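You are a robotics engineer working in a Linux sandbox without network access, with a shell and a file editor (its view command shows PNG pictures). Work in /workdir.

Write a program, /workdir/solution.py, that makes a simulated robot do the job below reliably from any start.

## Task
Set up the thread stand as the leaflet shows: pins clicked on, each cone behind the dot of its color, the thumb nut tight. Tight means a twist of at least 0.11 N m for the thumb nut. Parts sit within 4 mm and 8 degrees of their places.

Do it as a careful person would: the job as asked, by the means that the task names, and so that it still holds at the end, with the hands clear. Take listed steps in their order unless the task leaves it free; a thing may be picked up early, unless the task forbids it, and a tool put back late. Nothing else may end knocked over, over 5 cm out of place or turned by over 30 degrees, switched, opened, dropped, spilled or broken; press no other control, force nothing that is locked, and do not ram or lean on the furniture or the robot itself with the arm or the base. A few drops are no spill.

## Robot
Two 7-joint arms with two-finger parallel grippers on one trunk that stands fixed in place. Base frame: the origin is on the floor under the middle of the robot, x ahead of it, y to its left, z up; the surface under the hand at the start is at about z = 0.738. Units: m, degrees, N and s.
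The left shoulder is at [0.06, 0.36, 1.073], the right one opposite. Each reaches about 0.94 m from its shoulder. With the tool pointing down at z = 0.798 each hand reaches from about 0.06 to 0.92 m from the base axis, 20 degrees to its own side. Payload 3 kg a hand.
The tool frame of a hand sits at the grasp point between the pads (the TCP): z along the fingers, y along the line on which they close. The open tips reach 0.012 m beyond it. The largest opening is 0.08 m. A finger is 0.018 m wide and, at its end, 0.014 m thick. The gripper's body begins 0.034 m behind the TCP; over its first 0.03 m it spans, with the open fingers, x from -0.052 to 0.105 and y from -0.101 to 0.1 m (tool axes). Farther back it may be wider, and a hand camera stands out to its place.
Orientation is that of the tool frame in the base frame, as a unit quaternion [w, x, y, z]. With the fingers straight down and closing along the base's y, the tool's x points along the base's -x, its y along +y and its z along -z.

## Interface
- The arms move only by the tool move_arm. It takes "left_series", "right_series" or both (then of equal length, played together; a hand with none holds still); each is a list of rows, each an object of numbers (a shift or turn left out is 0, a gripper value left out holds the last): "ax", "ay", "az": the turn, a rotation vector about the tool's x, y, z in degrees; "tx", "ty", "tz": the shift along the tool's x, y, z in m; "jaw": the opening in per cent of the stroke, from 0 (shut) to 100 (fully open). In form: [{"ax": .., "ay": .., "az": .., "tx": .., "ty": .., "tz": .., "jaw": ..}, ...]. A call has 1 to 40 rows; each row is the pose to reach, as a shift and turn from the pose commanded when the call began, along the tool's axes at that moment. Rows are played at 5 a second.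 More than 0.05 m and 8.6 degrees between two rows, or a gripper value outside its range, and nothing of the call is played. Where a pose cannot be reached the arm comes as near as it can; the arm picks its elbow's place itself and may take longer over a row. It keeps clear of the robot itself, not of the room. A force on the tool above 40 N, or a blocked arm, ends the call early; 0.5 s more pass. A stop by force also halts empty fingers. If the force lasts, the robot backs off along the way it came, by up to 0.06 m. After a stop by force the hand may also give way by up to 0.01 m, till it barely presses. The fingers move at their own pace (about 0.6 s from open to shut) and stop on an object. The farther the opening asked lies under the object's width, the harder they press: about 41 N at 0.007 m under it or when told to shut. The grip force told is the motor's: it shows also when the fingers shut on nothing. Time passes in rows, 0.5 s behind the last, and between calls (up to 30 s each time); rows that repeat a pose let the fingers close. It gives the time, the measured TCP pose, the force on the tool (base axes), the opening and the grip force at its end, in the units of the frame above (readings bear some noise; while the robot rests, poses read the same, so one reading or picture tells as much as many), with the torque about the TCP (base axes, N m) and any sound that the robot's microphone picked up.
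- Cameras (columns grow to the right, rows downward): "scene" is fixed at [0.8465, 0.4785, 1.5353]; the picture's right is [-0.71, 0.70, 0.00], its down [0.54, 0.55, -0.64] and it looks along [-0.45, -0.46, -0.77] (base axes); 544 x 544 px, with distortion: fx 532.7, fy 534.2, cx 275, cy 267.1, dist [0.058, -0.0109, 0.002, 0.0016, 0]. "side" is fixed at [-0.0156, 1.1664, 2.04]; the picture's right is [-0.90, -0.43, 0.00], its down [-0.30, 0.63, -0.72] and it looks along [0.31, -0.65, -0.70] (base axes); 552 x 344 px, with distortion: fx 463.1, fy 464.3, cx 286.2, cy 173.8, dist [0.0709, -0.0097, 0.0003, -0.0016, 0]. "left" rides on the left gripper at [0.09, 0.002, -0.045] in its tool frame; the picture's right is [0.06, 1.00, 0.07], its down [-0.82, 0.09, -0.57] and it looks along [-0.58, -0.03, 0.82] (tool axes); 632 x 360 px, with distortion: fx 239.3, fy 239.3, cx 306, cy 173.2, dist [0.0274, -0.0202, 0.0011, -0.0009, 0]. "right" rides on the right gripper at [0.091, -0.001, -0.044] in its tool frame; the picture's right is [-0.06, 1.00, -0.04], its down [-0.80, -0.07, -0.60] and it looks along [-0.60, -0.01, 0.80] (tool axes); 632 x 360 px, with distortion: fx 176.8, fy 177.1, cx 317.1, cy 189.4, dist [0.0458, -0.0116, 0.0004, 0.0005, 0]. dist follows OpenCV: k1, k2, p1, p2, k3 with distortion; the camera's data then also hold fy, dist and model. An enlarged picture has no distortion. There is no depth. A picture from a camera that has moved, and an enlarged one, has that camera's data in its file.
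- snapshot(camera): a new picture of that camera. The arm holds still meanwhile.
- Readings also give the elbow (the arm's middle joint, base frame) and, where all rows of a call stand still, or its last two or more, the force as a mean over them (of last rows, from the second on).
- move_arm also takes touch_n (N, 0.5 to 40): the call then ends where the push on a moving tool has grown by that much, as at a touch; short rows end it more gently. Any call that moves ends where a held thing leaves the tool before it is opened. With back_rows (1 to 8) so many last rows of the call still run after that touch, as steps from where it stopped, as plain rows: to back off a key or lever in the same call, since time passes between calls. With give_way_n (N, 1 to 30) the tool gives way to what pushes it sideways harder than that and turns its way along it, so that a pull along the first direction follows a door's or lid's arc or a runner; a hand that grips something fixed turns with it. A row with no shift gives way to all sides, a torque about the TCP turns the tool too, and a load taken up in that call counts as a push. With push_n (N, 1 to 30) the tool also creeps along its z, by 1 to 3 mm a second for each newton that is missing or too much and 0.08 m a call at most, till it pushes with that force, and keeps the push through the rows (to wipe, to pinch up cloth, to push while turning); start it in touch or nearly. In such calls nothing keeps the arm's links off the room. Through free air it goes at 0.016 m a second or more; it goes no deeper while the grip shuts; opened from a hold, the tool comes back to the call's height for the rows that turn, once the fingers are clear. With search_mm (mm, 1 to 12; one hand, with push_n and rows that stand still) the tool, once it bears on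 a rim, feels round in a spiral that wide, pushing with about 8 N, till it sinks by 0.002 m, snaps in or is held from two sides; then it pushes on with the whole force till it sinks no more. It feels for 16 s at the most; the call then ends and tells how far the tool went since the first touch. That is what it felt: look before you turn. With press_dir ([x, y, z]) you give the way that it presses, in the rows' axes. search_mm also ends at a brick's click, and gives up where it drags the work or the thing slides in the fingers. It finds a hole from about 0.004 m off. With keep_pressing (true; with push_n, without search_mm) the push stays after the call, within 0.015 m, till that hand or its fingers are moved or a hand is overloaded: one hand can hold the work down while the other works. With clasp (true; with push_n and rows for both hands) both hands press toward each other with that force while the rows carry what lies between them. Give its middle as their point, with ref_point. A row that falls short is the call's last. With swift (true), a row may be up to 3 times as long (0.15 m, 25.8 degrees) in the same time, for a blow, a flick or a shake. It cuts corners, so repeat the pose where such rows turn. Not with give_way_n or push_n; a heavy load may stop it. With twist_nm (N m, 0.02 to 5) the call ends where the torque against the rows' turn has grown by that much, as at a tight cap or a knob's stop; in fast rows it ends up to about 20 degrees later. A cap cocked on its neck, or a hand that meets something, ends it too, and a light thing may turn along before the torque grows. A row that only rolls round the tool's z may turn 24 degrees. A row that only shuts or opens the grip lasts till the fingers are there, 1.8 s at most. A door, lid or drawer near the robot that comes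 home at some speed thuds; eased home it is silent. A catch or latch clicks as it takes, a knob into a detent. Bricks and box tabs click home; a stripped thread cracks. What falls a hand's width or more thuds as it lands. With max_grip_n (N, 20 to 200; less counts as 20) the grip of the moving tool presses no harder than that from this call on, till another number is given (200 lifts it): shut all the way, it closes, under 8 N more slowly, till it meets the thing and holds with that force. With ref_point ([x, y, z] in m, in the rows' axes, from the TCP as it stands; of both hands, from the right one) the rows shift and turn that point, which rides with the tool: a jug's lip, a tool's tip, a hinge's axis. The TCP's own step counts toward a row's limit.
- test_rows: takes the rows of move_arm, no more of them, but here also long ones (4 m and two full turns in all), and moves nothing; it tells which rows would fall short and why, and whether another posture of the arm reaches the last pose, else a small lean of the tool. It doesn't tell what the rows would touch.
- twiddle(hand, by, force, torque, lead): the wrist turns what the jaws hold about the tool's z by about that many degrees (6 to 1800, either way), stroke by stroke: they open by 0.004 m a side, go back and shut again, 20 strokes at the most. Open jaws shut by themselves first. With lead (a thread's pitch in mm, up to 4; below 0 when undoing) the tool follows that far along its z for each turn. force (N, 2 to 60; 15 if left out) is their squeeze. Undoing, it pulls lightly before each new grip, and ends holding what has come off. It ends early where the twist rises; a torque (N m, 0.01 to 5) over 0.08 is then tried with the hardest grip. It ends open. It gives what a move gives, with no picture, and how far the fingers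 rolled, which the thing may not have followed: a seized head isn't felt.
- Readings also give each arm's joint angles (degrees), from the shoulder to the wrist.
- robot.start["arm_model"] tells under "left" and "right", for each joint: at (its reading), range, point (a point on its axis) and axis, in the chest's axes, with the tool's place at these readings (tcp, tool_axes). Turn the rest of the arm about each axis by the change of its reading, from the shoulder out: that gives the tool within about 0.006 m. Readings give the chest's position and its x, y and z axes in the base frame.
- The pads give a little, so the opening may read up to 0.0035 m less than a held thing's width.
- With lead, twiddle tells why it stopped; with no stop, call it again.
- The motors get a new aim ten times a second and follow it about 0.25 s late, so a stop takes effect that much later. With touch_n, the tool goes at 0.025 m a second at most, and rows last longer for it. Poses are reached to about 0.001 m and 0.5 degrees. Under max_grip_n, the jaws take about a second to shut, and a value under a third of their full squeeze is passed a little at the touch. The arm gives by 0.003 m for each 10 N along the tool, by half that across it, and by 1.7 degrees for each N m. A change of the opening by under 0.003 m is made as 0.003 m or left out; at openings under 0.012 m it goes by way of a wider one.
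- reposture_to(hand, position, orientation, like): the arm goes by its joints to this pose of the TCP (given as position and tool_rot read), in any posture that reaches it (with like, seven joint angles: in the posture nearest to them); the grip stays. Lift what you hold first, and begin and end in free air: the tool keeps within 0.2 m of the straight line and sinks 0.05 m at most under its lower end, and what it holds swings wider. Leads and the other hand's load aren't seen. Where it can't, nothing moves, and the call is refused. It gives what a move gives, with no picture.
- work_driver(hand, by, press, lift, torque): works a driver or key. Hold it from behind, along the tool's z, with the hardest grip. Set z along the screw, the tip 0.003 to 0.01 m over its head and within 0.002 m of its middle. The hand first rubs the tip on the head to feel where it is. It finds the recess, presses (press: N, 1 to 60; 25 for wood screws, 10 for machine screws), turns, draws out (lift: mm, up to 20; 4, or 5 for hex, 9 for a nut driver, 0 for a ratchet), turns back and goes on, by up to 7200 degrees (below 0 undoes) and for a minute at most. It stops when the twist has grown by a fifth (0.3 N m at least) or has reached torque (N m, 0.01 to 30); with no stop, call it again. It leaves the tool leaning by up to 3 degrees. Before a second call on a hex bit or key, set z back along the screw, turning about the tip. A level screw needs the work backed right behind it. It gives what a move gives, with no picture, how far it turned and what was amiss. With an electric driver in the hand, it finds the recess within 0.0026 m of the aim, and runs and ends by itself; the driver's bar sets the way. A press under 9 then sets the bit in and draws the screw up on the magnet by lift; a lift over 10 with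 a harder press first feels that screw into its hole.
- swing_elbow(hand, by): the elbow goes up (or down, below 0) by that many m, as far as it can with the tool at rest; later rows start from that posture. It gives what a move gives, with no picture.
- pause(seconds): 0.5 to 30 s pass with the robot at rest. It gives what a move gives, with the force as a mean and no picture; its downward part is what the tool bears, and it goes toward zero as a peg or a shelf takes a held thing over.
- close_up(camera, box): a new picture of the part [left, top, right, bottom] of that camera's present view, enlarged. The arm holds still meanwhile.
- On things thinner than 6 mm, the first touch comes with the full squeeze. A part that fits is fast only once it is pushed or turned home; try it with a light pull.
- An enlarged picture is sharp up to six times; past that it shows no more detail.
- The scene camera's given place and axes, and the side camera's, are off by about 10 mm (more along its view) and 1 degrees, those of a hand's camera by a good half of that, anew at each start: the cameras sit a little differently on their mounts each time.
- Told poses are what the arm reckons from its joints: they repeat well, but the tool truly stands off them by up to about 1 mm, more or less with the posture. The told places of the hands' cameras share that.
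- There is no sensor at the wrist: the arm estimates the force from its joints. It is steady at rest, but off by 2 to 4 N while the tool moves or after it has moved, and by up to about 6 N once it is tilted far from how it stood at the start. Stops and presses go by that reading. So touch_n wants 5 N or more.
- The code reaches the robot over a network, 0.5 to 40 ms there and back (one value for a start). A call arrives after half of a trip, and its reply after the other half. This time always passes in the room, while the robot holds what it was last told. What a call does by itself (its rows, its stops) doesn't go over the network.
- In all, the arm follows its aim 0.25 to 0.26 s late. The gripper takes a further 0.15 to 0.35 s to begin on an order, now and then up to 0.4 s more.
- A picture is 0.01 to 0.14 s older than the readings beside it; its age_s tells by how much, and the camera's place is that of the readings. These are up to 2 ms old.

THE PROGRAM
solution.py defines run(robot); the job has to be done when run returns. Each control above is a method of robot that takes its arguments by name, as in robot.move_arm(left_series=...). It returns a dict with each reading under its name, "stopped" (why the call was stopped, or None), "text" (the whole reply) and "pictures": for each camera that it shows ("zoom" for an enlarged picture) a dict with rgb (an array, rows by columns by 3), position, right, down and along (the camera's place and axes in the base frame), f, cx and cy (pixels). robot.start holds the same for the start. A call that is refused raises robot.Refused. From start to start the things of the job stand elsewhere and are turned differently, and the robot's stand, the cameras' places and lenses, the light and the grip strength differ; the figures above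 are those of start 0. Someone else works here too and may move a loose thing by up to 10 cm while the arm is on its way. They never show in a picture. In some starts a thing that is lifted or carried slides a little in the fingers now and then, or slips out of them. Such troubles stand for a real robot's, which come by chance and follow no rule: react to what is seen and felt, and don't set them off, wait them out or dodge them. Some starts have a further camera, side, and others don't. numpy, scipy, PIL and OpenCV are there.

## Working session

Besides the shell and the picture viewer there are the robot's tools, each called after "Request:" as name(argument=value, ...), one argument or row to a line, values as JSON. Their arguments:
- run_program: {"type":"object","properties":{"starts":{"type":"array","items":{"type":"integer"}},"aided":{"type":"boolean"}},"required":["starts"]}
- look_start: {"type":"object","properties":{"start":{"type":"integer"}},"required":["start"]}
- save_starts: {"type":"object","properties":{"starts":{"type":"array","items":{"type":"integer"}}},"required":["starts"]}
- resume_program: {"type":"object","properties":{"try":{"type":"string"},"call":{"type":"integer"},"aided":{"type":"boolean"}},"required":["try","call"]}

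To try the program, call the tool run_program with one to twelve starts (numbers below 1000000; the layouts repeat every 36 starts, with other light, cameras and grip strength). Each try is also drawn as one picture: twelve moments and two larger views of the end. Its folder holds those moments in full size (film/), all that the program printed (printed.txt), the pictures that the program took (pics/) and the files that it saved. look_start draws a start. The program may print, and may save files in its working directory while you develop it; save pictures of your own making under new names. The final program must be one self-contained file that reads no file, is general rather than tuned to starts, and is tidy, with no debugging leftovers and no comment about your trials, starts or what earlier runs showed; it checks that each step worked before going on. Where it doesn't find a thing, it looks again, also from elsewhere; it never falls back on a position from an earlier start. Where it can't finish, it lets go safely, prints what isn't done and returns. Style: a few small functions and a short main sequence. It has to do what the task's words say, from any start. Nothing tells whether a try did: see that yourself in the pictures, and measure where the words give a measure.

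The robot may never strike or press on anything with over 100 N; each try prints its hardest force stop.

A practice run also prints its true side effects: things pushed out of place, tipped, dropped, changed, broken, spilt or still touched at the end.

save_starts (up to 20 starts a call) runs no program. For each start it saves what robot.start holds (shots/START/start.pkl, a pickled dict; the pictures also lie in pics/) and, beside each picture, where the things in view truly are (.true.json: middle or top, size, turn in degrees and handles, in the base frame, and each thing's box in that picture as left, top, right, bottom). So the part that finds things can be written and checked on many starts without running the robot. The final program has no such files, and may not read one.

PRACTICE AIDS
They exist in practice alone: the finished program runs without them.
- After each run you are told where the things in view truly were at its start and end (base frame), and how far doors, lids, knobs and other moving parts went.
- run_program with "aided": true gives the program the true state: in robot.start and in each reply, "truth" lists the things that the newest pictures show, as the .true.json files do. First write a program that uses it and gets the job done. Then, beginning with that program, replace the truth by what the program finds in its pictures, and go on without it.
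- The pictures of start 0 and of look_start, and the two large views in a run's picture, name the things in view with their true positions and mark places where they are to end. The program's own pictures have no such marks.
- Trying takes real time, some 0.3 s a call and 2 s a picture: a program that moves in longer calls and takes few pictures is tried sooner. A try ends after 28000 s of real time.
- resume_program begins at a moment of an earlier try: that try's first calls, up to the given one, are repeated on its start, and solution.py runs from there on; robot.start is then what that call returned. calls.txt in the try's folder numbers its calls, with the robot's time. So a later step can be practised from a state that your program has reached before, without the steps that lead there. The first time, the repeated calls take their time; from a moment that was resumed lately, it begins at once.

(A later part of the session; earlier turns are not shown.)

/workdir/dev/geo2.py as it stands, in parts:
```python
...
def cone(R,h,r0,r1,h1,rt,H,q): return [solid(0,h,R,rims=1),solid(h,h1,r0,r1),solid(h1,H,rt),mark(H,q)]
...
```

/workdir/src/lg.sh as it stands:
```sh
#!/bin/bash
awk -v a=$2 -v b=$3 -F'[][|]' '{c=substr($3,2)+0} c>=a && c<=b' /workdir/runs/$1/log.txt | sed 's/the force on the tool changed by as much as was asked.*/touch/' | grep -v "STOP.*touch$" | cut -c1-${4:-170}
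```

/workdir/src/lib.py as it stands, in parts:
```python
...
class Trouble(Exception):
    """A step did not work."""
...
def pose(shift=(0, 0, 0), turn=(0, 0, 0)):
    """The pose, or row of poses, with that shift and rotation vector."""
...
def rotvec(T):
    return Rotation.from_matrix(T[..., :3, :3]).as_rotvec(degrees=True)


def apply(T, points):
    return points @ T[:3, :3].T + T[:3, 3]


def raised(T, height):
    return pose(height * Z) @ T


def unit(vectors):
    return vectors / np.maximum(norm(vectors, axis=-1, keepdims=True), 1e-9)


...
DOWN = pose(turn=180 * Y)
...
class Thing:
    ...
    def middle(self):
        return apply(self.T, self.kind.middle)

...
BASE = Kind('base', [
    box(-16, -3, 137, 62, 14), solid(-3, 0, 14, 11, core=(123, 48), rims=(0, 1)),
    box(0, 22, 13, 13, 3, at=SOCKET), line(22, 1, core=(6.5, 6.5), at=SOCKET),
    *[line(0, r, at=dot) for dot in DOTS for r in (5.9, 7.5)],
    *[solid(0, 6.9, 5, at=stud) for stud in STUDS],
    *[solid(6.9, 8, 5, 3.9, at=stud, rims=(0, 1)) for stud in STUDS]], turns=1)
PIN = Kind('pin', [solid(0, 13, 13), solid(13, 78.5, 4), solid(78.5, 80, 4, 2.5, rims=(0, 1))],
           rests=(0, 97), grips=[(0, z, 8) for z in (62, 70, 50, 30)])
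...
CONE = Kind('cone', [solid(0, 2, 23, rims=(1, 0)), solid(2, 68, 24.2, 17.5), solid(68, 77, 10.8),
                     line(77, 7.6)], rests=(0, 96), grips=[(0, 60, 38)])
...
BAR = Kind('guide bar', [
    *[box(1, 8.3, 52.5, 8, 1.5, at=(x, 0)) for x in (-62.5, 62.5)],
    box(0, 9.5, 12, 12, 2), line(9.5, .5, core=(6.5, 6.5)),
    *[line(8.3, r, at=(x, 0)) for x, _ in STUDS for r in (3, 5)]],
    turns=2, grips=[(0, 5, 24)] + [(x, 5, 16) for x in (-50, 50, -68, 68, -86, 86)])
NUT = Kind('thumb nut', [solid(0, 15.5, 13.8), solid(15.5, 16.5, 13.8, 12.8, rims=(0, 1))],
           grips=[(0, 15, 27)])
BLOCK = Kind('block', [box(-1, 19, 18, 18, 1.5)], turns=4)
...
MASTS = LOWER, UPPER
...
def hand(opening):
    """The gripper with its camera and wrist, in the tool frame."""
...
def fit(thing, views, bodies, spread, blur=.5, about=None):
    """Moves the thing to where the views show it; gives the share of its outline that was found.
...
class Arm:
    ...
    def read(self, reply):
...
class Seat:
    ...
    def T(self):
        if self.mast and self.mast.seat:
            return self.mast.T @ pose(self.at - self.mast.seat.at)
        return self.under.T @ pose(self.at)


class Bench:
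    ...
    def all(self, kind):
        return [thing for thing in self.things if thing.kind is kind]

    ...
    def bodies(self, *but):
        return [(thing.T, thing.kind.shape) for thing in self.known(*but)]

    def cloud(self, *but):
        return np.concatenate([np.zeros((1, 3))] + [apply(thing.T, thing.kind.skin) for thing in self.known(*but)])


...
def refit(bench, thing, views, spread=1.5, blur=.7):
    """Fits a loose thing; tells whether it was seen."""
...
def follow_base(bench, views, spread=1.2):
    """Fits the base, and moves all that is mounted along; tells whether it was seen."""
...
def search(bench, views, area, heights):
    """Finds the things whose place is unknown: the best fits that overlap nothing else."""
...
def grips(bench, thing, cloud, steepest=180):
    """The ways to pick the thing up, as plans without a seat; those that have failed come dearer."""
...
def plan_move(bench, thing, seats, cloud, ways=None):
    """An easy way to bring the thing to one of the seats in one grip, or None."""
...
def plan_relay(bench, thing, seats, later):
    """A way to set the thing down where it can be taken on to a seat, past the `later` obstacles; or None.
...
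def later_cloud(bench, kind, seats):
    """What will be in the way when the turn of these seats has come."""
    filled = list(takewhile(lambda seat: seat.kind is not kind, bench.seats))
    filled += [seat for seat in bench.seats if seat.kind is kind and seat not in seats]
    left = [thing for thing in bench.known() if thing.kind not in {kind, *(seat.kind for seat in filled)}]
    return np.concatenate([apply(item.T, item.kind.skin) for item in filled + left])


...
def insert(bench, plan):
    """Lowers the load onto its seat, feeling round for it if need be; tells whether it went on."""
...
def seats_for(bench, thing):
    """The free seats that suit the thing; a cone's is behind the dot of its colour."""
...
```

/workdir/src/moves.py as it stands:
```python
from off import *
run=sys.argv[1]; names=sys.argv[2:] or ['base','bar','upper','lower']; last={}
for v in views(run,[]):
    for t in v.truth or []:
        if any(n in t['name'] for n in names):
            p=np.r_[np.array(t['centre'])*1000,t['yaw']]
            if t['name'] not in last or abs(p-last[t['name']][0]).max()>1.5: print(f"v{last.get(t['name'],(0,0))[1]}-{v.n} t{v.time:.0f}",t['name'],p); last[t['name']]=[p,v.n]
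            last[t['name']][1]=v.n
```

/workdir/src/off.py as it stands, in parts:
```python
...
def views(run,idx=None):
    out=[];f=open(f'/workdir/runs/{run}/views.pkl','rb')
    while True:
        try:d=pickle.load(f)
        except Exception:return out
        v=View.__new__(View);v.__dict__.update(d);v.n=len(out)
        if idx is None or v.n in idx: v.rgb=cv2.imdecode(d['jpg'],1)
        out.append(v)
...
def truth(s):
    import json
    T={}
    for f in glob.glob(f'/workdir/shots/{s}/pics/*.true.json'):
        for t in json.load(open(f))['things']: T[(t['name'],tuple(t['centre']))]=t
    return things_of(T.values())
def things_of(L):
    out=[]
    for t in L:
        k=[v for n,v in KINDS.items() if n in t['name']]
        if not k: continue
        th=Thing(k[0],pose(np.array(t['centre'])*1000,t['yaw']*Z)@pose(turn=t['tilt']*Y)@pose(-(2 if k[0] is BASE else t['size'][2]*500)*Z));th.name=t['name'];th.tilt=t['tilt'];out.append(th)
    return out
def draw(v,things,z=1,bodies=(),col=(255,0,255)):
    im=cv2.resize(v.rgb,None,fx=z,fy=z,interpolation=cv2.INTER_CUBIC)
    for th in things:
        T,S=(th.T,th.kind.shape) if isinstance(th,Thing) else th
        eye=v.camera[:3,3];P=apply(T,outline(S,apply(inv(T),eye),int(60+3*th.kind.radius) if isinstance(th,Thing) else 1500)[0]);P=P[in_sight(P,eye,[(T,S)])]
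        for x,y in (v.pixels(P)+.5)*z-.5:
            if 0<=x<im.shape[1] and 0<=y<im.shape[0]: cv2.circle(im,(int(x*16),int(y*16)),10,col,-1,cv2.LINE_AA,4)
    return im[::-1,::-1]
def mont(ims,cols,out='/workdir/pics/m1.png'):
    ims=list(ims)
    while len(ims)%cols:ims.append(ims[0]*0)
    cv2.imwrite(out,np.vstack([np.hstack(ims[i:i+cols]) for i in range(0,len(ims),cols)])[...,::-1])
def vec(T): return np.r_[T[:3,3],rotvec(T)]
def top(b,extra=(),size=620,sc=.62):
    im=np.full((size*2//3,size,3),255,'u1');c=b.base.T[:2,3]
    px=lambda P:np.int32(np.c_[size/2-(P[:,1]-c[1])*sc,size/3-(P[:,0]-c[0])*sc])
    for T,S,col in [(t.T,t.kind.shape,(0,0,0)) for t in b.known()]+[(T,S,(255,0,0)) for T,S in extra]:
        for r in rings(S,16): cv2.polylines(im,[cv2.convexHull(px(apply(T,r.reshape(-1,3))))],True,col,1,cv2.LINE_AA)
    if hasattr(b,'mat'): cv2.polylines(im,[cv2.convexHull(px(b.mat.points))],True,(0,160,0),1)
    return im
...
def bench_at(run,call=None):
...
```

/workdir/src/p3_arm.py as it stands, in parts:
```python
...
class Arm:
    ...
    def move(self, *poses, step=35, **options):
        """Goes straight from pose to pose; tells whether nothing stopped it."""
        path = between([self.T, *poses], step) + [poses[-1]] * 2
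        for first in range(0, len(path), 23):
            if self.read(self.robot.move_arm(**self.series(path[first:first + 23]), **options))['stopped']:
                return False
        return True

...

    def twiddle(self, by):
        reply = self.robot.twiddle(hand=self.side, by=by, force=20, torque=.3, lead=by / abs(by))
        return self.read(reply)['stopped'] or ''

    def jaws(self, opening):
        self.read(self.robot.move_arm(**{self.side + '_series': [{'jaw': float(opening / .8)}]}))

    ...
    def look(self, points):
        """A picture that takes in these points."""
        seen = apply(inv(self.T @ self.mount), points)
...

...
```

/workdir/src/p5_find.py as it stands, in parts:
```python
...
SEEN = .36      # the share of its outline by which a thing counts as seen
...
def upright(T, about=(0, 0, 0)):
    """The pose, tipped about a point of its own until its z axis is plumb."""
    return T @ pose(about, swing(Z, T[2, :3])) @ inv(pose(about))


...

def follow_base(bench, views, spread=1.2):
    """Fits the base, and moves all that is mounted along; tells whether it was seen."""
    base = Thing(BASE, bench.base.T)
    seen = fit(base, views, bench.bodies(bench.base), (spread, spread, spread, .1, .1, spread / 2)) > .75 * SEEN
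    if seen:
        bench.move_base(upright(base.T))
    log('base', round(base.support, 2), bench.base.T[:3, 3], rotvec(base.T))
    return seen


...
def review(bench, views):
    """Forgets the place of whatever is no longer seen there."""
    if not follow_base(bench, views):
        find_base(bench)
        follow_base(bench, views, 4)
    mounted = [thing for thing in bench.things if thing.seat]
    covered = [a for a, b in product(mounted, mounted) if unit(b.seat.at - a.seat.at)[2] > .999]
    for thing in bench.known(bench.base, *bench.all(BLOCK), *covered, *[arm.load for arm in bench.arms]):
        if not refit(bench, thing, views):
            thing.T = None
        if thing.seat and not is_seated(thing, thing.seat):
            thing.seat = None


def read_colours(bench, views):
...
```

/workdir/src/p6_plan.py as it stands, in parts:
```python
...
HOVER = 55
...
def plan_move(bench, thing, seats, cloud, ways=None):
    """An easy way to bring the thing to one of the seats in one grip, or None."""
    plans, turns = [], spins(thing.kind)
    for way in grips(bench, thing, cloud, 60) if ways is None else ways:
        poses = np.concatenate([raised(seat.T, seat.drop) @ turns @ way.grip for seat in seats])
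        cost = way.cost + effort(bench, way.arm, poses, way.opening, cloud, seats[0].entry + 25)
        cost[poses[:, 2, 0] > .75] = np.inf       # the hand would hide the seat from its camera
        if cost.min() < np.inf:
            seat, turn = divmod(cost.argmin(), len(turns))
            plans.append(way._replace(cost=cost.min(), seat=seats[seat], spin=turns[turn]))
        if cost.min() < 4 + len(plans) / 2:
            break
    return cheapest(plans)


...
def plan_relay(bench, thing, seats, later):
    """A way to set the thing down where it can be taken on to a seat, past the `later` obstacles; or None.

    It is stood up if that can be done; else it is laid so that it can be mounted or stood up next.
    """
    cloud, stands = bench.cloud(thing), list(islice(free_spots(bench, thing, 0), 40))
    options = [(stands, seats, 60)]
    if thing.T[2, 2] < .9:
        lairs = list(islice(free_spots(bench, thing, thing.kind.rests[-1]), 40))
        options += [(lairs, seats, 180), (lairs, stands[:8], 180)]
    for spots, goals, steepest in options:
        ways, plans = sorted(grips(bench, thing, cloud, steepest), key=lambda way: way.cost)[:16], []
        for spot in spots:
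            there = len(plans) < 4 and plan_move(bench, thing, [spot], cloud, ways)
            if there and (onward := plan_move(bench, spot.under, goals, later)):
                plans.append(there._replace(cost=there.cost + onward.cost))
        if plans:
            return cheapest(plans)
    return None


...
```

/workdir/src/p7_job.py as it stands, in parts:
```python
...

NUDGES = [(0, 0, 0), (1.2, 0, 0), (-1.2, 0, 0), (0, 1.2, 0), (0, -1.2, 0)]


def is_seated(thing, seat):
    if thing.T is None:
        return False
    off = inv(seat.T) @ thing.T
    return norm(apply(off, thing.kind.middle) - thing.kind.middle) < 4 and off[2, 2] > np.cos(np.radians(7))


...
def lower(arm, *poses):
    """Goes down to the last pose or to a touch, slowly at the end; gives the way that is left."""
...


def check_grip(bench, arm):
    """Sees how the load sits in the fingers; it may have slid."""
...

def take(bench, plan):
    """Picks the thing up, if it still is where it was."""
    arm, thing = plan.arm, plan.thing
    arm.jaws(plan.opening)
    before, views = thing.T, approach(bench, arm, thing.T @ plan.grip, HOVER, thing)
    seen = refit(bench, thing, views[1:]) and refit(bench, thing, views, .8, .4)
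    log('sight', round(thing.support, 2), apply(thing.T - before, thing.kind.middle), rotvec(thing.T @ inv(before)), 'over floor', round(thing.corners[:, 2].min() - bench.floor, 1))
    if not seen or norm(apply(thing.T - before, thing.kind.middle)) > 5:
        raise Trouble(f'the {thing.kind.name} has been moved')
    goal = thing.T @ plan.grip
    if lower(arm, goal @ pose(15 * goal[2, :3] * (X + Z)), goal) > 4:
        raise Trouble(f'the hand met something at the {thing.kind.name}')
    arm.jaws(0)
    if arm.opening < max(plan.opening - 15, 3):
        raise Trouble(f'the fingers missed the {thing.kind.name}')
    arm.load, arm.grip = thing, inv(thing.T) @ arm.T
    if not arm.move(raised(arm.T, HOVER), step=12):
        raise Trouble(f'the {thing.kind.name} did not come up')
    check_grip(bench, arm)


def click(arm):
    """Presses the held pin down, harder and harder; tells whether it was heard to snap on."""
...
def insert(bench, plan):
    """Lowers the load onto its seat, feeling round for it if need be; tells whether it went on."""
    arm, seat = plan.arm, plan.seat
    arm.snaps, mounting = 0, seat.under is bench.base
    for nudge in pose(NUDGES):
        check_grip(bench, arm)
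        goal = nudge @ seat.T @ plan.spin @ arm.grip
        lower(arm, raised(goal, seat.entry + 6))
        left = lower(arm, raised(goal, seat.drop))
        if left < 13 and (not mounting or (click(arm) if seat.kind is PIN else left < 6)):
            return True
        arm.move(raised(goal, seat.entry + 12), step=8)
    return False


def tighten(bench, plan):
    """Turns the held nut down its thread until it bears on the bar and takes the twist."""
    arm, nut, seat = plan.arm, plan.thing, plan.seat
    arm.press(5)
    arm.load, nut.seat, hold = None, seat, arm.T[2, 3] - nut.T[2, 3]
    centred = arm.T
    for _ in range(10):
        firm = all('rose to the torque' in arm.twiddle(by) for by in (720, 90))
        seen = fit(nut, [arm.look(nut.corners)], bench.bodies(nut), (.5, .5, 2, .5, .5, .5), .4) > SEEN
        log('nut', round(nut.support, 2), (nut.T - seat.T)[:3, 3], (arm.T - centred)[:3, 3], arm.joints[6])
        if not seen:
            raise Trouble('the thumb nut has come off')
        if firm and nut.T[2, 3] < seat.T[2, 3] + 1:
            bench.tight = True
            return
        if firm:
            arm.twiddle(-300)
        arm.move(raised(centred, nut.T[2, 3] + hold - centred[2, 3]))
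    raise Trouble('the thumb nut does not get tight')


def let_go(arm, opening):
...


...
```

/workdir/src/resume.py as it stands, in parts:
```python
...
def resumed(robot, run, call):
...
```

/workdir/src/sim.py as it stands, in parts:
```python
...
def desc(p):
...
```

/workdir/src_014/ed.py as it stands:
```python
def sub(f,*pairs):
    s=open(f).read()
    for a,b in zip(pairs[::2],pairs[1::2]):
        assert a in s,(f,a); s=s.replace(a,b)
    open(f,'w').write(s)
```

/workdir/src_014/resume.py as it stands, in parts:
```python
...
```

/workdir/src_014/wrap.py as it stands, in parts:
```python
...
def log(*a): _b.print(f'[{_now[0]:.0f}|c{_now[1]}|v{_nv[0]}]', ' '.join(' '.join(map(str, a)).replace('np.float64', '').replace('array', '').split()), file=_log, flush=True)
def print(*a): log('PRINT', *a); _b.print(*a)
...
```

```bash
cd /workdir/src; ./lg.sh 016_start11 297 363 125| grep -v "joints" | sed 's/, ((0.*//' | head -42; ./lg.sh 016_start12 621 660 130 | grep -v joints | sed 's/, ((0.*//'
```

```text
[428|c297|v108] sits 0.72 [0.9 3.7 0.5] [3.4 0.2 0.2]
[428|c297|v108] PLAN pin [431. 9. 762.] right lean -60 grip [-10. -0. 60.7] open 19 cost 9 -> [-99 -18 0]
[432|c300|v108] elbow right [-80. -44. 126. 104. 10. 77. -48.] [ 82. -99. 1268.] [ 256. -223. 1296.] [431. 31. 896.]
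[434|c301|v108] swung [-108. -31. 159. 104. -12. 77. -32.]
[435|c304|v110] sight 0.64 [ 0. -0.3 -0.7] [ 0.1 -0. 0. ] over floor -1.7
[440|c305|v110] lower [-0.5 -0. -0.3] [ 1. -1.4 3.4]
[443|c308|v111] grip [((0.76), ([0.2, 0.5, 0.2]), ([ 0. , -0.1, -0.1]))
[449|c313|v113] base 0.56 [575.8 -24.9 771.5] [-0. 0. 92.3]
[449|c314|v114] grip [((0.73), ([0.1, 0. , 0.1]), ([-0. , -0.9, 0. ]))
[451|c315|v114] lower [-0.4 -0.1 0.4] [-3.7 1.6 -0.1]
[453|c316|v114] lower [-0.7 -0.2 8.1] [-4.7 0.9 0.4]
[454|c317|v114] press 8 [ 592.6 -132. 840.8] [-6.3 0.3 8.4]
[456|c318|v114] press 15 [ 592.9 -132.2 840.7] [-7.9 -0.1 15.6]
[457|c319|v114] press 24 [ 593.9 -131.4 840.7] [-8.1 -0.1 22. ]
[459|c320|v114] press 30 [ 594.2 -130.9 840.5] [-9.1 -0.4 29.3]
[462|c322|v114] press 2 [ 593.1 -131.5 837.4] [-4.1 0.1 1.4]
[463|c324|v115] grip [((0.33), ([-0.3, 0. , 0. ]), ([-0.1, -0.4, 0.1]))
[465|c325|v115] lower [-0.2 -0.4 -0. ] [-4. 1.1 1.3]
[467|c326|v115] lower [ 0. -0.4 8.6] [-4.1 0.6 1.6]
[468|c327|v115] press 8 [ 594.4 -132.2 837.2] [-4.1 -0.3 7.3]
[470|c328|v115] press 15 [ 594.5 -132.4 837.1] [-5.7 -0.8 14.9]
[471|c329|v115] press 24 [ 595.4 -132.1 837.2] [-7. 0.4 24.2]
[473|c330|v115] press 30 [ 595.7 -132. 837.1] [-7.1 -0.1 29. ]
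[475|c332|v115] press 2 [ 595.3 -132.2 836.5] [-3.2 1.9 2.2]
[476|c334|v116] grip [((0.73), ([-1.3, 0. , -0.4]), ([ 0.1, 1.3, -0.1]))
[478|c335|v116] lower [-0.5 -0.1 0.5] [-2. 0.3 1.8]
[480|c336|v116] lower [-0.2 -0.4 8.8] [-2.9 -0.1 2.3]
[481|c337|v116] press 8 [ 591.9 -132.5 836. ] [-4.2 -0.2 7.4]
[483|c338|v116] press 15 [ 592.2 -132.6 836. ] [-5.2 -0.5 13. ]
[484|c339|v116] press 24 [ 592.3 -132.9 835.9] [-6.8 -2.8 23.3]
[486|c340|v116] press 30 [ 592.6 -132.7 836. ] [-7.4 -3. 28.6]
[488|c342|v116] press 2 [ 592.6 -131.7 835.7] [-2.5 -0.1 2.5]
[490|c344|v117] grip [((0.76), ([-0.8, -0. , -0.4]), ([ 0. , 1.2, -0. ]))
[492|c345|v117] lower [-0.4 -0. -0.1] [-3.1 -1.1 0.7]
[493|c346|v117] lower [-0.1 0.4 8.6] [-2.5 -0.6 1.1]
[495|c347|v117] press 8 [ 593.3 -130.3 835. ] [-3. 0.3 5.9]
[496|c348|v117] press 15 [ 593.4 -130.4 835. ] [-4.4 -2. 13.9]
[498|c349|v117] press 24 [ 593.3 -130.8 834.8] [-5.6 -1.8 23.8]
[499|c350|v117] press 30 [ 593.9 -130.5 834.6] [-7.3 -2.2 29.5]
[502|c352|v117] press 2 [ 592.6 -130. 834.3] [-2.4 0.2 1.3]
[503|c354|v118] grip [((0.77), ([-0.9, 0.2, -0.9]), ([-0. , 1.5, 0.1]))
[505|c355|v118] lower [-1. 0.4 0.4] [-3.1 1.9 0.6]
[873|c621|v223] base 0.62 [722.4 -44.4 774.4] [ 0. 0. -102.6]
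[873|c621|v223] survey [('base', 0.0), ('leaflet', 0.73), ('block', 0.0), ('block', 0.0), ('pin', 0.85), ('holder', 0.76), ('cone'
[873|c621|v223] PLAN guide bar [ 761. -234. 762.] right lean -0 grip [-68. -0.1 13.5] open 27 cost 7 -> [ 0. 44. 196.5]
[894|c630|v225] sight 0.36 [0.9 0.6 1.5] [-0.1 -0.2 0. ] over floor 1.7
[898|c631|v225] lower [-0.3 0.2 0.1] [0. 0.8 1.5]
[901|c634|v226] grip [((0.31), ([0. , 0.7, 0.5]), ([-0.1, 0.8, 0.1]))
[910|c644|v230] mast 0.66 [-0.8 0.4 0.1] [ 0. -0. 0.1]
[910|c645|v231] grip [((0.38), ([ 0.2, -0. , 0.2]), ([ 0. , -0.5, -0. ]))
[913|c646|v231] lower [0.5 0.6 0.1] [-1.3 -0.2 1. ]
[916|c647|v231] lower [0.6 0.3 6. ] [-0.8 -0.4 8.7]
[918|c649|v232] grip [((0.28), ([0. , 1.2, 0. ]), ([-0.1, -0.7, -0.8]))
[919|c650|v232] lower [-0.3 -0.5 -0.4] [-1.9 0.2 0. ]
[922|c651|v232] lower [1.2 1.1 6.6] [-0.4 0.4 1.9]
[924|c653|v233] grip [((0.25), ([-0. , -0.5, 0.2]), ([ 0. , -0.1, -0.3]))
[926|c654|v233] lower [-0.1 -0.2 0.2] [-0.3 -0.9 0.3]
[927|c655|v233] lower [ 0.5 0.6 18.2] [-1.1 0. -0.8]
[929|c657|v234] grip [((0.28), ([-0. , -0.2, 0.1]), ([-0. , -1.5, 0.1]))
[931|c658|v234] lower [-0.6 0.3 -0. ] [-0.9 0. 0.1]
[932|c659|v234] lower [ 1. 0.4 21. ] [-0.4 -0.1 0.2]
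```

```bash
cd /workdir/src; cat > /tmp/a.py <<'EOF'
import sys; sys.path.insert(0,'/workdir/src')
from off import *
run='016_start11'; V=views(run,range(108,118)); b=bench_at(run,297); follow_base(b,V[111:113]); ims=[]
seat=b.seats[0]
for k in range(110,118):
    v=V[k]; T=v.own_hand[0]; p=min([t for t in v.truth if 'pin' in t['name']],key=lambda t:norm(np.array(t['centre'])*1000-T[:3,3])); print(k,p['centre'],p['tilt'],p['yaw'],seat.T[:2,3],T[:3,3],T[:3,2])
ims=[cv2.resize(draw(V[k],[b.base]),(560,316)) for k in (113,115)]
run='016_start12'; V=views(run,range(223,234)); b=bench_at(run,621); bar,=b.all(BAR)
refit(b,bar,V[224:225]); refit(b,bar,V[223:225],.8,.4); print(bar.support,vec(bar.T),[vec(t.T) for t in things_of(V[224].truth) if t.kind is BAR])
ims+=[cv2.resize(draw(V[k],[bar]),(560,316)) for k in (223,224)]
mont(ims,2)
EOF
python /tmp/a.py
```

```text
110 [0.43, 0.009, 0.818] 98 161.0 [ 597.72 -123.04] [430.32  31.17 823.93] [-0.01 -0.6  -0.8 ]
111 [0.598, -0.124, 0.916] 1 -140.0 [ 597.72 -123.04] [ 593.59 -131.9   936.45] [ 0.4   0.77 -0.5 ]
112 [0.598, -0.123, 0.845] 0 -140.0 [ 597.72 -123.04] [ 593.81 -130.88  865.67] [ 0.4   0.77 -0.5 ]
113 [0.598, -0.123, 0.845] 0 -140.0 [ 597.72 -123.04] [ 593.72 -130.88  865.67] [ 0.4   0.77 -0.5 ]
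114 [0.597, -0.125, 0.835] 2 -140.0 [ 597.72 -123.04] [ 593.16 -132.07  852.1 ] [ 0.39  0.76 -0.52]
115 [0.598, -0.125, 0.832] 4 -139.0 [ 597.72 -123.04] [ 594.39 -130.85  847.95] [ 0.39  0.76 -0.52]
116 [0.595, -0.126, 0.833] 4 -137.0 [ 597.72 -123.04] [ 592.14 -132.76  847.94] [ 0.4   0.77 -0.5 ]
117 [0.598, -0.125, 0.832] 4 -137.0 [ 597.72 -123.04] [ 594.24 -131.15  845.67] [ 0.41  0.78 -0.48]
0.3691934014552176 [ 761.75 -233.48  758.47   -1.02   -0.23   32.54] [array([ 734., -251.,  757.,    0.,    0.,   33.])]
```

View /workdir/pics/m1.png

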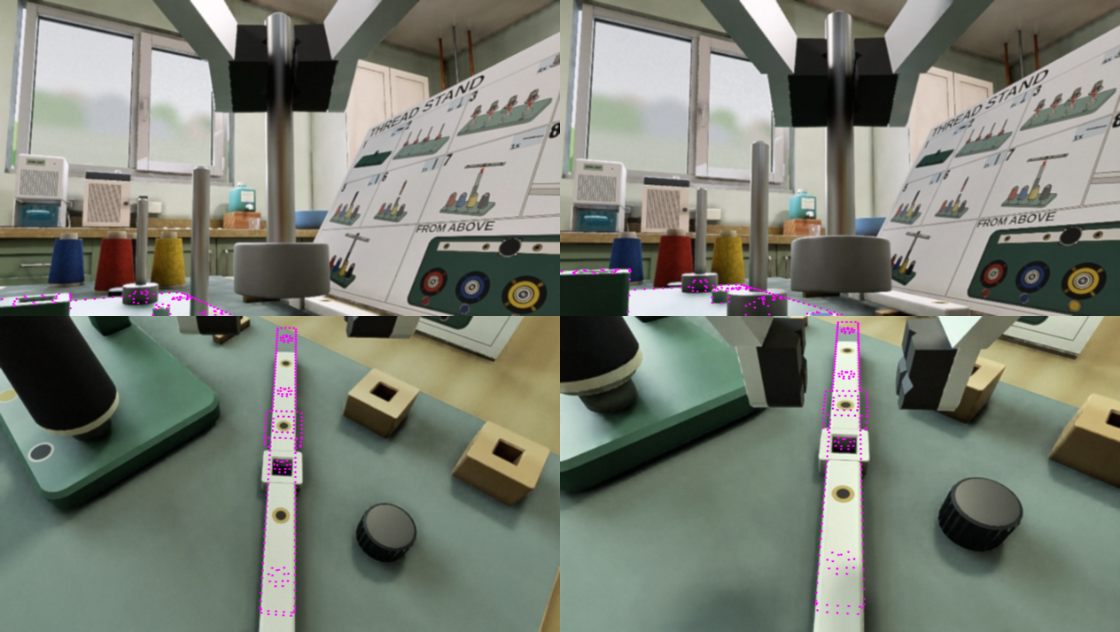

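```bash
cd /workdir/src; ./lg.sh 016_start12 660 672 130 | grep -v joints; grep -A9 "PLAN guide" ../runs/016_start12/log.txt | grep -v "STOP\|joints" | head -10 | cut -c1-140; cat > /tmp/a.py <<'EOF'
import sys; sys.path.insert(0,'/workdir/src')
from off import *
for d in sorted(glob.glob('/workdir/runs/01[046]_*')):
    run=os.path.basename(d); b=bench_at(run); bar,=b.all(BAR); t=[t for t in truth(int(run.split('start')[1])%36) if t.kind is BAR][0]
    print(run,round(bar.support,2),(inv(t.T)@bar.T)[:2,3].round(),end='; ')
EOF
python /tmp/a.py; python moves.py 016_start12 bar | head -12
```

```text
[933|c661|v235] grip [((0.38), ([-0.1, -0.1, 0. ]), ([-0. , -0.4, 0. ])), ((0.7), ([17.3, 0. , 5.7]), ([ 0. , -0.2, -0. ]))] 15.0
[936|c662|v235] lower [-0.4 -0.4 -0. ] [ 0.7 0.1 -0.2]
[939|c663|v235] lower [0. 0.4 1.3] [0.1 1.1 2.2]
[941|c666|v236] sits 0.77 [1.1 0.4 0.4] [-0.2 0.7 0.1]
[941|c666|v236] PLAN thumb nut [ 732. -319. 764.] right lean -0 grip [-0. -0. 15.] open 38 cost 4 -> [ 0 44 208]
[152|c137|v68] PLAN guide bar [833. -32. 768.] right lean -0 grip [-67.6 0.1 12.8] open 22 cost 23 -> ('spot', ([ 762., -237., 756.]))
[190|c141|v68] elbow left [-13. -37. 8. 120. 5. 97. -6.] [ -59. 320. 1375.] [ -59. 390. 1376.] [ 400. 360. 1293.]
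[191|c142|v68] swung [-13. -37. 8. 120. 5. 97. -6.]
[198|c147|v70] sight 0.67 [-0.5 -0.2 0.5] [ 0. -0.2 -0. ] over floor 2.1
[202|c148|v70] lower [ 0. -0.1 -0.3] [ 0.5 -0.1 1.5]
[205|c151|v71] grip [((0.6), ([0.1, 0.5, 0.5]), ([-0. , 0. , 0.2])), ((0.61), ([-2.6, 0.4, 1.1]), ([-0.1, -0.4, 0.2]))] 15.100000000000001
[210|c157|v74] grip [((0.63), ([0. , 0. , 0.1]), ([-0. , -0. , -0.1])), ((0.64), ([-0.5, 0. , 0.4]), ([-0.1, -0.1, -0.1]))] 15.1000000000000
[212|c158|v74] lower [-0.3 0.1 -0.9] [ 0.8 -0.1 1. ]
--
[811|c555|v189] PLAN guide bar [ 762. -237. 762.] right lean -0 grip [-50. 0.1 13.8] open 27 cost 6 -> [ 0. 44. 196.5]
010_start0 0.59 [ 0. -0.]; 010_start11 0.63 [0. 1.]; 010_start15 0.7 [1. 1.]; 010_start3 0.65 [-1. -1.]; 014_start1 0.59 [ 1. -1.]; 014_start11 0.61 [0. 0.]; 014_start12 0.69 [ 1. -0.]; 014_start2 0.69 [1. 0.]; 014_start4 0.66 [-0.  1.]; 014_start9 0.53 [0. 2.]; 016_start11 0.61 [0. 0.]; 016_start12 0.7 [ 1. -0.]; 016_start2 0.7 [1. 0.]; 016_start23 0.62 [-0. -0.]; 016_start5 0.66 [-1. -1.]; 016_start6 0.58 [-1. -1.]; 016_start7 0.63 [-0.  0.]; 016_start9 0.51 [0. 2.]; v0-0 t6 thread guide bar [832. -33. 768.  67.]
v69-70 t205 thread guide bar [832. -33. 822.  67.]
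v70-71 t208 thread guide bar [ 761. -237.  857.   33.]
v71-72 t210 thread guide bar [ 762. -238.  786.   32.]
v73-74 t218 thread guide bar [ 762. -237.  762.   33.]
v118-119 t480 thread guide bar [ 734. -251.  762.   33.]
v224-225 t901 thread guide bar [ 734. -251.  817.   32.]
v225-226 t904 thread guide bar [ 760.  -82. 1092.   78.]
v226-227 t906 thread guide bar [ 760.  -81. 1023.   78.]
v227-228 t907 thread guide bar [ 799.  -89. 1022.   78.]
v228-229 t909 thread guide bar [ 721.  -72. 1024.   78.]
v229-230 t910 thread guide bar [ 759.  -81. 1023.   78.]
```

```bash
cd /workdir; grep -rl "search_mm" --include=*.py . | head; grep -rh "search_mm" --include=*.py . | cut -c1-200 | sort -u | head -5; cat > /tmp/a.py <<'EOF'
import re,glob
out={}
for d in sorted(glob.glob('/workdir/runs/01[046]_*')):
    L=open(d+'/log.txt').read().split('\n'); cur=None
    for l in L:
        if m:=re.search(r'PLAN (\w+).* lean (\S+)',l): lean=abs(int(m[2]));n=0
        if m:=re.search(r'\] lower \[([^]]*)\]',l): left=list(map(float,m[1].split()))
        if 'press 8' in l: cur=[left[2],0,n]; n+=1; out.setdefault(lean>30,[]).append(cur)
        if m:=re.search(r'press (8|15|24|30) ',l): cur[1]=int(m[1])
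        if 'snap' in l and cur: cur.append('s')
for k,v in out.items(): print(k,' '.join(f"{c[0]}/{c[1]}{'' if 's' in c else 'X'}{'r'*(c[2]>0)}" for c in v))
EOF
python /tmp/a.py
```

```text
./dev/e3.py
./runs/006_start0/solution.py
            r=b.call('move_arm',right_series=[{}]*4,push_n=8,search_mm=4);print(r['time'],(b.tool(h)-T)[:3,3]*1e3,r['right_contact_force'],r['stopped'])
        else: r=b.call('move_arm',left_series=[{}]*8,push_n=28,search_mm=4)
        r=b.call('move_arm',right_series=[{}]*4,push_n=25,search_mm=4);print(r['time'],(b.tool(h)-T)[:3,3]*1e3,r['right_contact_force'],r['stopped'])
    r=b.call('move_arm',right_series=[{}]*4,push_n=15,search_mm=4);print(r['time'],(b.tool(h)-T)[:3,3]*1e3,r['right_contact_force'],r['stopped'])
False 3.9/15 5.1/15 4.7/15 4.9/15 6.8/30X 3.5/15r 5.5/15 4.8/15 5.3/15 4.6/15 5.4/15 4.6/24 4.9/24 4.6/24 3.9/24 4.5/24 4.0/24 4.4/24 4.5/24 4.8/24 6.2/24 5.6/24 5.8/24 5.0/24 3.9/24
True 4.7/15 4.4/15 5.8/30 4.8/24 4.6/24 4.9/24 5.1/24 5.6/30 5.5/15 5.0/24 5.7/24 5.5/24 5.7/24 4.1/24 7.8/24 4.7/24 5.3/24 5.7/24 8.1/30X 8.6/30Xr 8.8/30Xr 8.6/30Xr 8.7/30Xr 5.5/24 5.5/24 5.4/24 6.9/24 6.1/30 5.9/24 5.6/30 5.3/15 5.3/30 5.2/24 5.3/24 5.8/24 5.1/24 5.4/24 5.4/24 4.9/24 5.6/24 6.3/30 5.4/24 4.8/24 5.2/24 6.5/24
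```

```bash
cd /workdir; grep -i "felt\|search\|spiral\|sank\|gave up\|drag" runs/006_start0/printed.txt | cut -c1-330 | head -8; cat > /tmp/a.py <<'EOF'
import sys; sys.path.insert(0,'/workdir/src')
from off import *
from sim import desc
run='016_start23'
for c in sorted(int(re.search(r'_(\d+).pkl',f)[1]) for f in glob.glob(f'/workdir/runs/{run}/scene_*.pkl'))[::3]:
    b=bench_at(run,c); cone=max(b.all(CONE),key=lambda t:t.middle[0]); seats=seats_for(b,cone); later=later_cloud(b,CONE,seats)
    p=plan_move(b,cone,seats,later); print(c,cone.middle,[desc(g) for g in grips(b,cone,later)],[desc(g) for g in grips(b,cone,b.cloud(cone))],p and desc(p),(r:=plan_relay(b,cone,seats,later)) and desc(r))
g=list(grips(b,cone,b.cloud(*b.things[2:],b.base))); print([desc(x) for x in g]); g=list(grips(b,cone,b.cloud(*b.things))); print([desc(x) for x in g])
mont([top(bench_at(run),[(cone.T@g[0].grip,hand(49))])],1)
EOF
cd src; python /tmp/a.py
```

```text
135 [916.45  64.15 790.4 ] ['l55:6'] [] None None
212 [916.45  64.15 790.4 ] ['l55:6'] [] None None
291 [916.45  64.15 790.4 ] ['l55:6'] [] None None
363 [916.45  64.15 790.4 ] ['l55:6'] [] None None
436 [916.45  64.15 790.4 ] ['l55:6'] [] None None
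['l55:6']
['l55:6']
```

View /workdir/pics/m1.png

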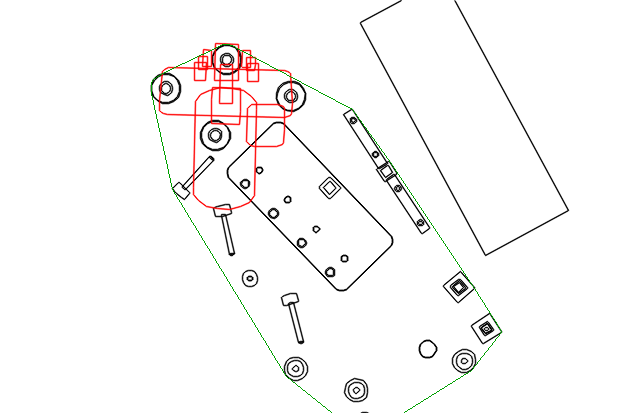

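```bash
cd /workdir/src; ls ../shots | sort -n | tr '\n' ' '; cat > /tmp/e.py <<'EOF'
import sys; sys.path.insert(0,'/workdir/src')
from ed import sub
sub('p5_find.py',
"""def follow_base(bench, views, spread=1.2):""","""def follow_base(bench, views, depth=1.2):""",
"(spread, spread, spread, .1, .1, spread / 2))","(3, 3, depth, .1, .1, depth))")
sub('p6_plan.py',
"""        cost[poses[:, 2, 0] > .75] = np.inf       # the hand would hide the seat from its camera
""","""        if seats[0].under is bench.base or thing.T[2, 2] < .9:
            cost[poses[:, 2, 0] > .75] = np.inf       # the hand would hide the seat from its camera
""",
"""    options = [(stands, seats, 60)]
""","""    options = [(stands, seats, 75)]
""",
"        options += [(lairs, seats, 180),","        options = [(stands, seats, 60), (lairs, seats, 180),")
sub('p7_job.py',
"""NUDGES = [(0, 0, 0), (1.2, 0, 0), (-1.2, 0, 0), (0, 1.2, 0), (0, -1.2, 0)]
""","""NUDGES = [(0, 0), (1.3, 0), (-1.3, 0), (0, 1.3), (0, -1.3), (2.6, 0), (-2.6, 0)]     # across and along the jaws
""",
"""    return norm(apply(off, thing.kind.middle) - thing.kind.middle) < 4 and off[2, 2] > np.cos(np.radians(7))
""","""    slack = 4 + seat.entry * Z * (thing.kind is NUT)
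    return norm((apply(off, thing.kind.middle) - thing.kind.middle) / slack) < 1 and off[2, 2] > np.cos(np.radians(7))
""",
'''def take(bench, plan):''','''def square_to_block(bench, mast, views):
    """Plans on the mast turned toward the middle of its play, as it wedges in its block at the end of it."""
    block = Thing(BLOCK, mast.T)
    if fit(block, views, bench.bodies(*bench.all(BLOCK)), (1, 1, 1, .3, .3, 4)) > SEEN:
        mast.T = mast.T @ pose(turn=rotvec(inv(mast.T) @ block.T) * Z * .6)


def take(bench, plan):''',
"""        raise Trouble(f'the {thing.kind.name} has been moved')
""","""        thing.T = None
        raise Trouble(f'the {thing.kind.name} has been moved')
    if thing.kind in MASTS:
        square_to_block(bench, thing, views)
""",
"""    if not arm.move(raised(arm.T, HOVER), step=12):
        raise""","""    if not arm.move(raised(arm.T, HOVER), step=5, touch_n=13):
        if arm.opening > 3:
            lower(arm, goal)
            let_go(arm, plan.opening)
        raise""",
"""    for nudge in pose(NUDGES):
        check_grip(bench, arm)
        goal = nudge @ seat.T @ plan.spin @ arm.grip
        lower(arm, raised(goal, seat.entry + 6))
        left = lower(arm, raised(goal, seat.drop))
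        if left < 13 and (not mounting or (click(arm) if seat.kind is PIN else left < 6)):
            return True
""","""    sideways, rim = np.array([unit(np.cross(arm.T[:3, 1], Z)), arm.T[:3, 1]]), 9
    for nudge in pose(NUDGES @ sideways):
        check_grip(bench, arm)
        goal = nudge @ seat.T @ plan.spin @ arm.grip
        lower(arm, raised(goal, seat.entry + 6))
        left = lower(arm, raised(goal, seat.drop))
        if mounting and seat.kind is PIN:
            rim = max(rim, min(left, 13))
            if left < rim - 1.7 and click(arm):
                return True
        elif left < (6 if mounting else 13):
            return True
""",
"""    centred = arm.T
    for _ in range(10):
        firm = all('rose to the torque' in arm.twiddle(by) for by in (720, 90))
""","""    centre = arm.T[:2, 3]
    for torque in (.3, .3, .3, .3, .25, .25, .2, .2, .2, .2):
        firm = arm.twiddle(720, torque) and arm.twiddle(90, .2)
""",
"(arm.T - centred)[:3, 3]","arm.T[:2, 3] - centre",
"""            arm.twiddle(-300)
        arm.move(raised(centred, nut.T[2, 3] + hold - centred[2, 3]))
""","""            arm.twiddle(-300, torque)
        arm.move(pose([*centre, nut.T[2, 3] + hold], rotvec(upright(arm.T @ DOWN))) @ DOWN)
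""")
sub('p3_arm.py',"""    def twiddle(self, by):
        reply = self.robot.twiddle(hand=self.side, by=by, force=20, torque=.3, lead=by / abs(by))
        return self.read(reply)['stopped'] or ''
""",'''    def twiddle(self, by, torque):
        """Turns a nut; tells whether it took that torque."""
        reply = self.robot.twiddle(hand=self.side, by=by, force=20, torque=torque, lead=by / abs(by))
        return 'rose to the torque' in (self.read(reply)['stopped'] or '')
''')
EOF
python /tmp/e.py; cat > exp.py <<'EOF'
def run(robot):
    bench = resumed(robot, '016_start11', 779); nut, = bench.all(NUT); bar, = bench.all(BAR)
    nut.seat = bench.seats[-1]; nut.T = nut.seat.T
    yaws = lambda: [(t['name'][:5], t['yaw']) for t in robot.truth if 'bar' in t['name'] or 'mast' in t['name']]
    arm = bench.arms[0]; log(arm.joints); arm.look(bar.corners); log(yaws())
    if abs(arm.joints[6] + 45) > 60: arm.move(arm.T @ pose(turn=Z * 100)); log(arm.joints)
    def tq(): return round(float(np.mean([robot.pause(seconds=.5)['left_wrist_torque'][2] for _ in range(2)])), 2)
    def turn(steps):
        o = [tq()]; arm.jaws(0); T0 = arm.T; o.append(robot.pause(seconds=.5)['left_gripper_force'])
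        for s in steps:
            r = arm.read(robot.move_arm(left_series=[{'az': s / 2}] + [{'az': s}] * 2))
            o.append((round(rotvec(inv(T0) @ arm.T)[2]), tq()))
        arm.look(bar.corners); log(o, yaws()); arm.jaws(40); log(tq())
    arm.jaws(40)
    turn([-4.] * 18)
    turn([6.] * 24)
EOF
../build.sh resume.py exp.py wrap.py; python - <<'EOF'
import pickle
s=pickle.load(open('/workdir/runs/016_start11/start.pkl','rb')); m=s['arm_model']['left']; print(m['range'][6],m['axis'][6],m['tool_axes'])
EOF
```

```text
0 1 2 3 4 5 6 7 8 9 10 11 12 13 14 15 16 17 18 19 20 21 22 23 24 25 26 27 28 29 30 31 32 33 34 35 [-209.0, 119.0] [-0.0002, -0.0001, 1.0] [[-1.0, -0.0008, -0.0002], [-0.0008, 1.0, 0.0001], [0.0002, 0.0001, -1.0]]
```

```bash
cd /workdir/src; sed -i 's/if abs(arm.joints\[6\] + 45) > 60: arm.move(arm.T @ pose(turn=Z \* 100))/arm.jaws(40); arm.move(arm.T @ pose(turn=Z * -100))/' exp.py; ../build.sh resume.py exp.py wrap.py; export OMP_NUM_THREADS=1 OPENBLAS_NUM_THREADS=1; nohup python sim.py $(seq 0 2 35) > /tmp/a.txt 2>&1 & cd /workdir/src; OMP_NUM_THREADS=1 OPENBLAS_NUM_THREADS=1 nohup python sim.py $(seq 1 2 35) > /tmp/b.txt 2>&1 &
```

```text
(no output)
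```

Request:
resume_program(
  try="016_start11",
  call=840,
  aided=true,
)

```text
start 11: the program ran to its end; ended at 1752 s after 147 calls; force stops 0; side effects: none; picture: runs/019_start11/film.png
truly, at the start (base frame, m): thread stand base middle [0.576, -0.025, 0.774], turned 92.0 degrees; cone holder middle [0.451, -0.204, 0.773], turned -172.0 degrees; red thread cone middle [0.587, 0.27, 0.792], turned -145.0 degrees; cone holder middle [0.427, -0.26, 0.773], turned -65.0 degrees; blue thread cone middle [0.529, 0.378, 0.792], turned -2.0 degrees; cone holder middle [0.588, -0.261, 0.773], turned 8.0 degrees; yellow thread cone middle [0.656, 0.282, 0.792], turned -99.0 degrees; cone holder middle [0.501, -0.198, 0.773], turned -28.0 degrees; black thread cone middle [0.614, 0.355, 0.792], turned -13.0 degrees; lower mast middle [0.692, -0.246, 0.81], turned -174.0 degrees; upper mast middle [0.697, -0.166, 0.818], turned 86.0 degrees; thread guide bar middle [0.722, 0.042, 0.767], turned 81.0 degrees; spool pin middle [0.463, 0.223, 0.763], turned 133.0 degrees; spool pin middle [0.475, 0.142, 0.763], turned -30.0 degrees; spool pin middle [0.458, 0.066, 0.763], turned -12.0 degrees; spool pin middle [0.446, -0.097, 0.763], turned 4.0 degrees
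truly, at the end (base frame, m): thread stand base middle [0.576, -0.025, 0.774], turned 92.0 degrees; cone holder middle [0.598, -0.124, 0.804], turned -171.0 degrees; red thread cone middle [0.597, -0.124, 0.827], turned -159.0 degrees; cone holder middle [0.59, 0.075, 0.804], turned -140.0 degrees; blue thread cone middle [0.595, -0.057, 0.827], turned -91.0 degrees; cone holder middle [0.596, -0.057, 0.804], turned 68.0 degrees; yellow thread cone middle [0.592, 0.009, 0.827], turned -99.0 degrees; cone holder middle [0.592, 0.009, 0.804], turned 122.0 degrees; black thread cone middle [0.59, 0.074, 0.827], turned -12.0 degrees; lower mast middle [0.532, -0.027, 0.829], turned -89.0 degrees; upper mast middle [0.532, -0.027, 0.927], turned -174.0 degrees; thread guide bar middle [0.532, -0.027, 0.974], turned 94.0 degrees; spool pin middle [0.59, 0.075, 0.812], turned 76.0 degrees; spool pin middle [0.596, -0.057, 0.812], turned 53.0 degrees; spool pin middle [0.598, -0.123, 0.812], turned -151.0 degrees; spool pin middle [0.593, 0.009, 0.812], turned 32.0 degrees
```

```bash
cd /workdir; cut -d']' -f2- runs/019_start11/log.txt | tr -d "'" | cut -c1-490; cat /tmp/a.txt /tmp/b.txt | sort -n | tr -d '|' | tr -s ' '
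```

```text
 [ -4. 20.9 46.5 110.4 -16.7 55.6 -183.8]
 [(lower, -84.0), (upper, -169.0), (threa, 98.0)]
 [ 9. 17.3 32. 110.7 -9.6 54.6 -88.2]
 [0.03, 29.5, (-4, -0.06), (-8, -0.15), (-12, -0.11), (-16, -0.07), (-20, -0.2), (-23, -0.35), (-27, -0.35), (-31, -0.35), (-36, -0.17), (-40, -0.01), (-44, -0.02), (-48, -0.01), (-52, 0.06), (-56, 0.07), (-60, 0.01), (-64, 0.08), (-68, 0.09), (-72, 0.08)] [(lower, -83.0), (upper, -169.0), (threa, 100.0)]
 0.08
 [0.09, 30.3, (6, 0.06), (12, 0.01), (18, -0.01), (24, 0.04), (30, 0.05), (36, -0.11), (42, 0.0), (48, 0.04), (54, 0.01), (60, 0.06), (66, 0.18), (71, 0.33), (77, 0.26), (83, 0.33), (89, 0.48), (95, 0.41), (101, 0.27), (108, 0.18), (114, 0.15), (119, 0.26), (126, 0.34), (131, 0.25), (138, 0.22), (144, 0.22)] [(lower, -94.0), (upper, 169.0), (threa, 78.0)]
 0.07
 cpu 2
0 _l-85:18 l-52:8 l:7 r-30:8 l15:6 r-15x-50:7 32s
1 >lx-0:14 _r-110:24 l-60:9 r15:6 r15:7 l:7 r:7 36s
2 >rx-50:15 r-52:9 r-52:13 r-30:8 28s
3 >r-15x0:17 l-60:12 r:6 l-30:6 l45:7 51s
4 r-52:8 _l-97:14 l-52:9 _l-97:14 l-52:10 _l-97:14 l-60:9 r-15:8 l-30:6 l45:7 r-15x-86:12 61s
5 _l-97:13 l-60:9 _l-97:14 l-60:9 FAIL l:8 rx50:7 42s
6 l-60:9 r15:6 l-30:7 r-15x-86:13 56s
7 l-60:10 _l97:13 r-60:8 _l-97:15 l-60:9 _r-97:15 r-52:10 rx-68:9 32s
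8 r-52:9 _l-97:14 l-60:10 rx-68:9 16s
9 >l:7 l-60:11 _l110:18 l-52:10 _l-97:19 l-52:10 l15:6 l-15:6 l15:7 l30x-0:9 30s
10 r-52:12 r-52:16 >r-52:18 l15:6 l-15x-68:8 33s
11 >r:7 l-60:9 _l-97:15 l-52:10 _l-97:15 r-60:10 _l97:17 l-52:11 25s
12 >r-15x0:20 r-60:8 l-60:10 _r97:16 r-52:11 _l-97:16 l-52:11 r-30:7 rx-50:6 39s
13 >r-52:14 l-15:13 27s
14 _r-97:17 r-52:8 _l110:17 l-52:10 r-60:11 _r-97:16 l-52:10 l:6 r-15x50:7 35s
15 lx-86:12 17s
16 r-52:9 r-52:9 _l97:15 l-60:10 r30:7 >l-45:11 48s
17 l-60:8 l-60:9 _l97:14 l-60:9 rx50:6 23s
18 _l97:17 l-52:10 _l97:18 l-60:12 l:6 r15:8 r-15x50:7 48s
19 l-60:12 _l-97:16 l-60:10 l-60:15 _l97:17 l-52:10 l-30x-50:10 21s
20 r-60:9 l-60:10 _l-97:13 l-60:9 _l-97:16 l-60:12 r45:7 r-30:9 r-30x-86:12 34s
21 >rx0:11 l-60:9 _l-97:17 r-60:11 29s
22 _l97:15 l-60:9 _l-97:13 l-60:9 r30:9 rx-68:6 38s
23 l-60:10 _l97:15 r-60:11 _l-97:16 l-52:10 r:7 >l55:12 rx-50:7 91s
24 _l125:17 l-60:9 _l-97:14 r-60:9 _l-97:16 l-60:11 32s
25 l-60:9 l-60:11 l-60:12 _l-97:14 l-60:9 r-15x-50:7 33s
26 l-60:8 _l-97:13 l-60:9 _l-97:13 l-60:9 l-30:8 rx-68:8 40s
27 _l97:20 l-60:8 _r-97:17 r-52:12 r-30:7 r-15x-68:8 38s
28 >rx-50:12 l-52:11 _l-97:16 r-52:11 l:6 r-30:7 r30:7 40s
29 r-52:8 _l-97:17 l-60:10 _r-97:15 r-60:10 _r97:17 l-52:10 44s
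30 _l-97:16 l-60:10 _l-97:13 l-60:9 l:7 l15:8 rx50:11 28s
31 r-52:9 r:6 r30:9 l-45:11 36s
32 _l-97:18 l-60:9 rx86:8 42s
33 _r-97:17 l-60:11 _r-97:14 r-52:10 r30:10 rx-68:6 36s
34 l-52:8 r-60:10 _l-97:13 l-52:9 r15:6 rx-86:9 31s
35 _l-97:15 l-60:9 l45:10 l-30:6 34s
```

Request:
save_starts(
  starts=[41,77,59],
)

```text
shots/41: start.pkl, pics/000_scene.true.json, pics/000_right.true.json, pics/000_left.true.json, pics/000_side.true.json
shots/77: start.pkl, pics/000_scene.true.json, pics/000_right.true.json, pics/000_left.true.json, pics/000_side.true.json
shots/59: start.pkl, pics/000_scene.true.json, pics/000_right.true.json, pics/000_left.true.json, pics/000_side.true.json
```

```bash
cd /workdir/src; cat > /tmp/a.py <<'EOF'
import sys; sys.path.insert(0,'/workdir/src')
from off import *
for s in (5,41,77,23,59):
    print(s,' '.join(f"{t.kind.name[:2]}{t.middle[0]:.0f},{t.middle[1]:.0f}"+(f"/{np.degrees(np.arctan2(t.T[1,2],t.T[0,2])):.0f}" if t.tilt>50 else '') for t in sorted(truth(s),key=lambda t:(t.kind.name,t.middle[1])) if t.kind in (BASE,PIN,BAR,CONE)))
EOF
python /tmp/a.py
```

```text
5 ba702,133 co872,273 co800,326 co870,368 co800,417 gu794,40 pi533,103 pi578,140/-116 pi639,222/-51 pi708,303/-3
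41 ba702,133 co872,273 co800,326 co870,368 co800,417 gu794,40 pi533,103 pi578,140/-116 pi639,222/-51 pi708,303/-3
77 ba702,133 co872,273 co799,326 co869,368 co800,417 gu794,41 pi533,104 pi578,141/-116 pi639,222/-51 pi708,303/-3
23 ba680,-70 co858,-39 co916,64 co795,83 co870,162 gu736,-194 pi498,-46/-165 pi564,27 pi641,64/-167 pi730,115/-42
59 ba530,431 co634,579 co504,620 co603,693 co501,730 gu658,384 pi385,320/-120 pi380,418 pi408,498/-122 pi435,598/3
```

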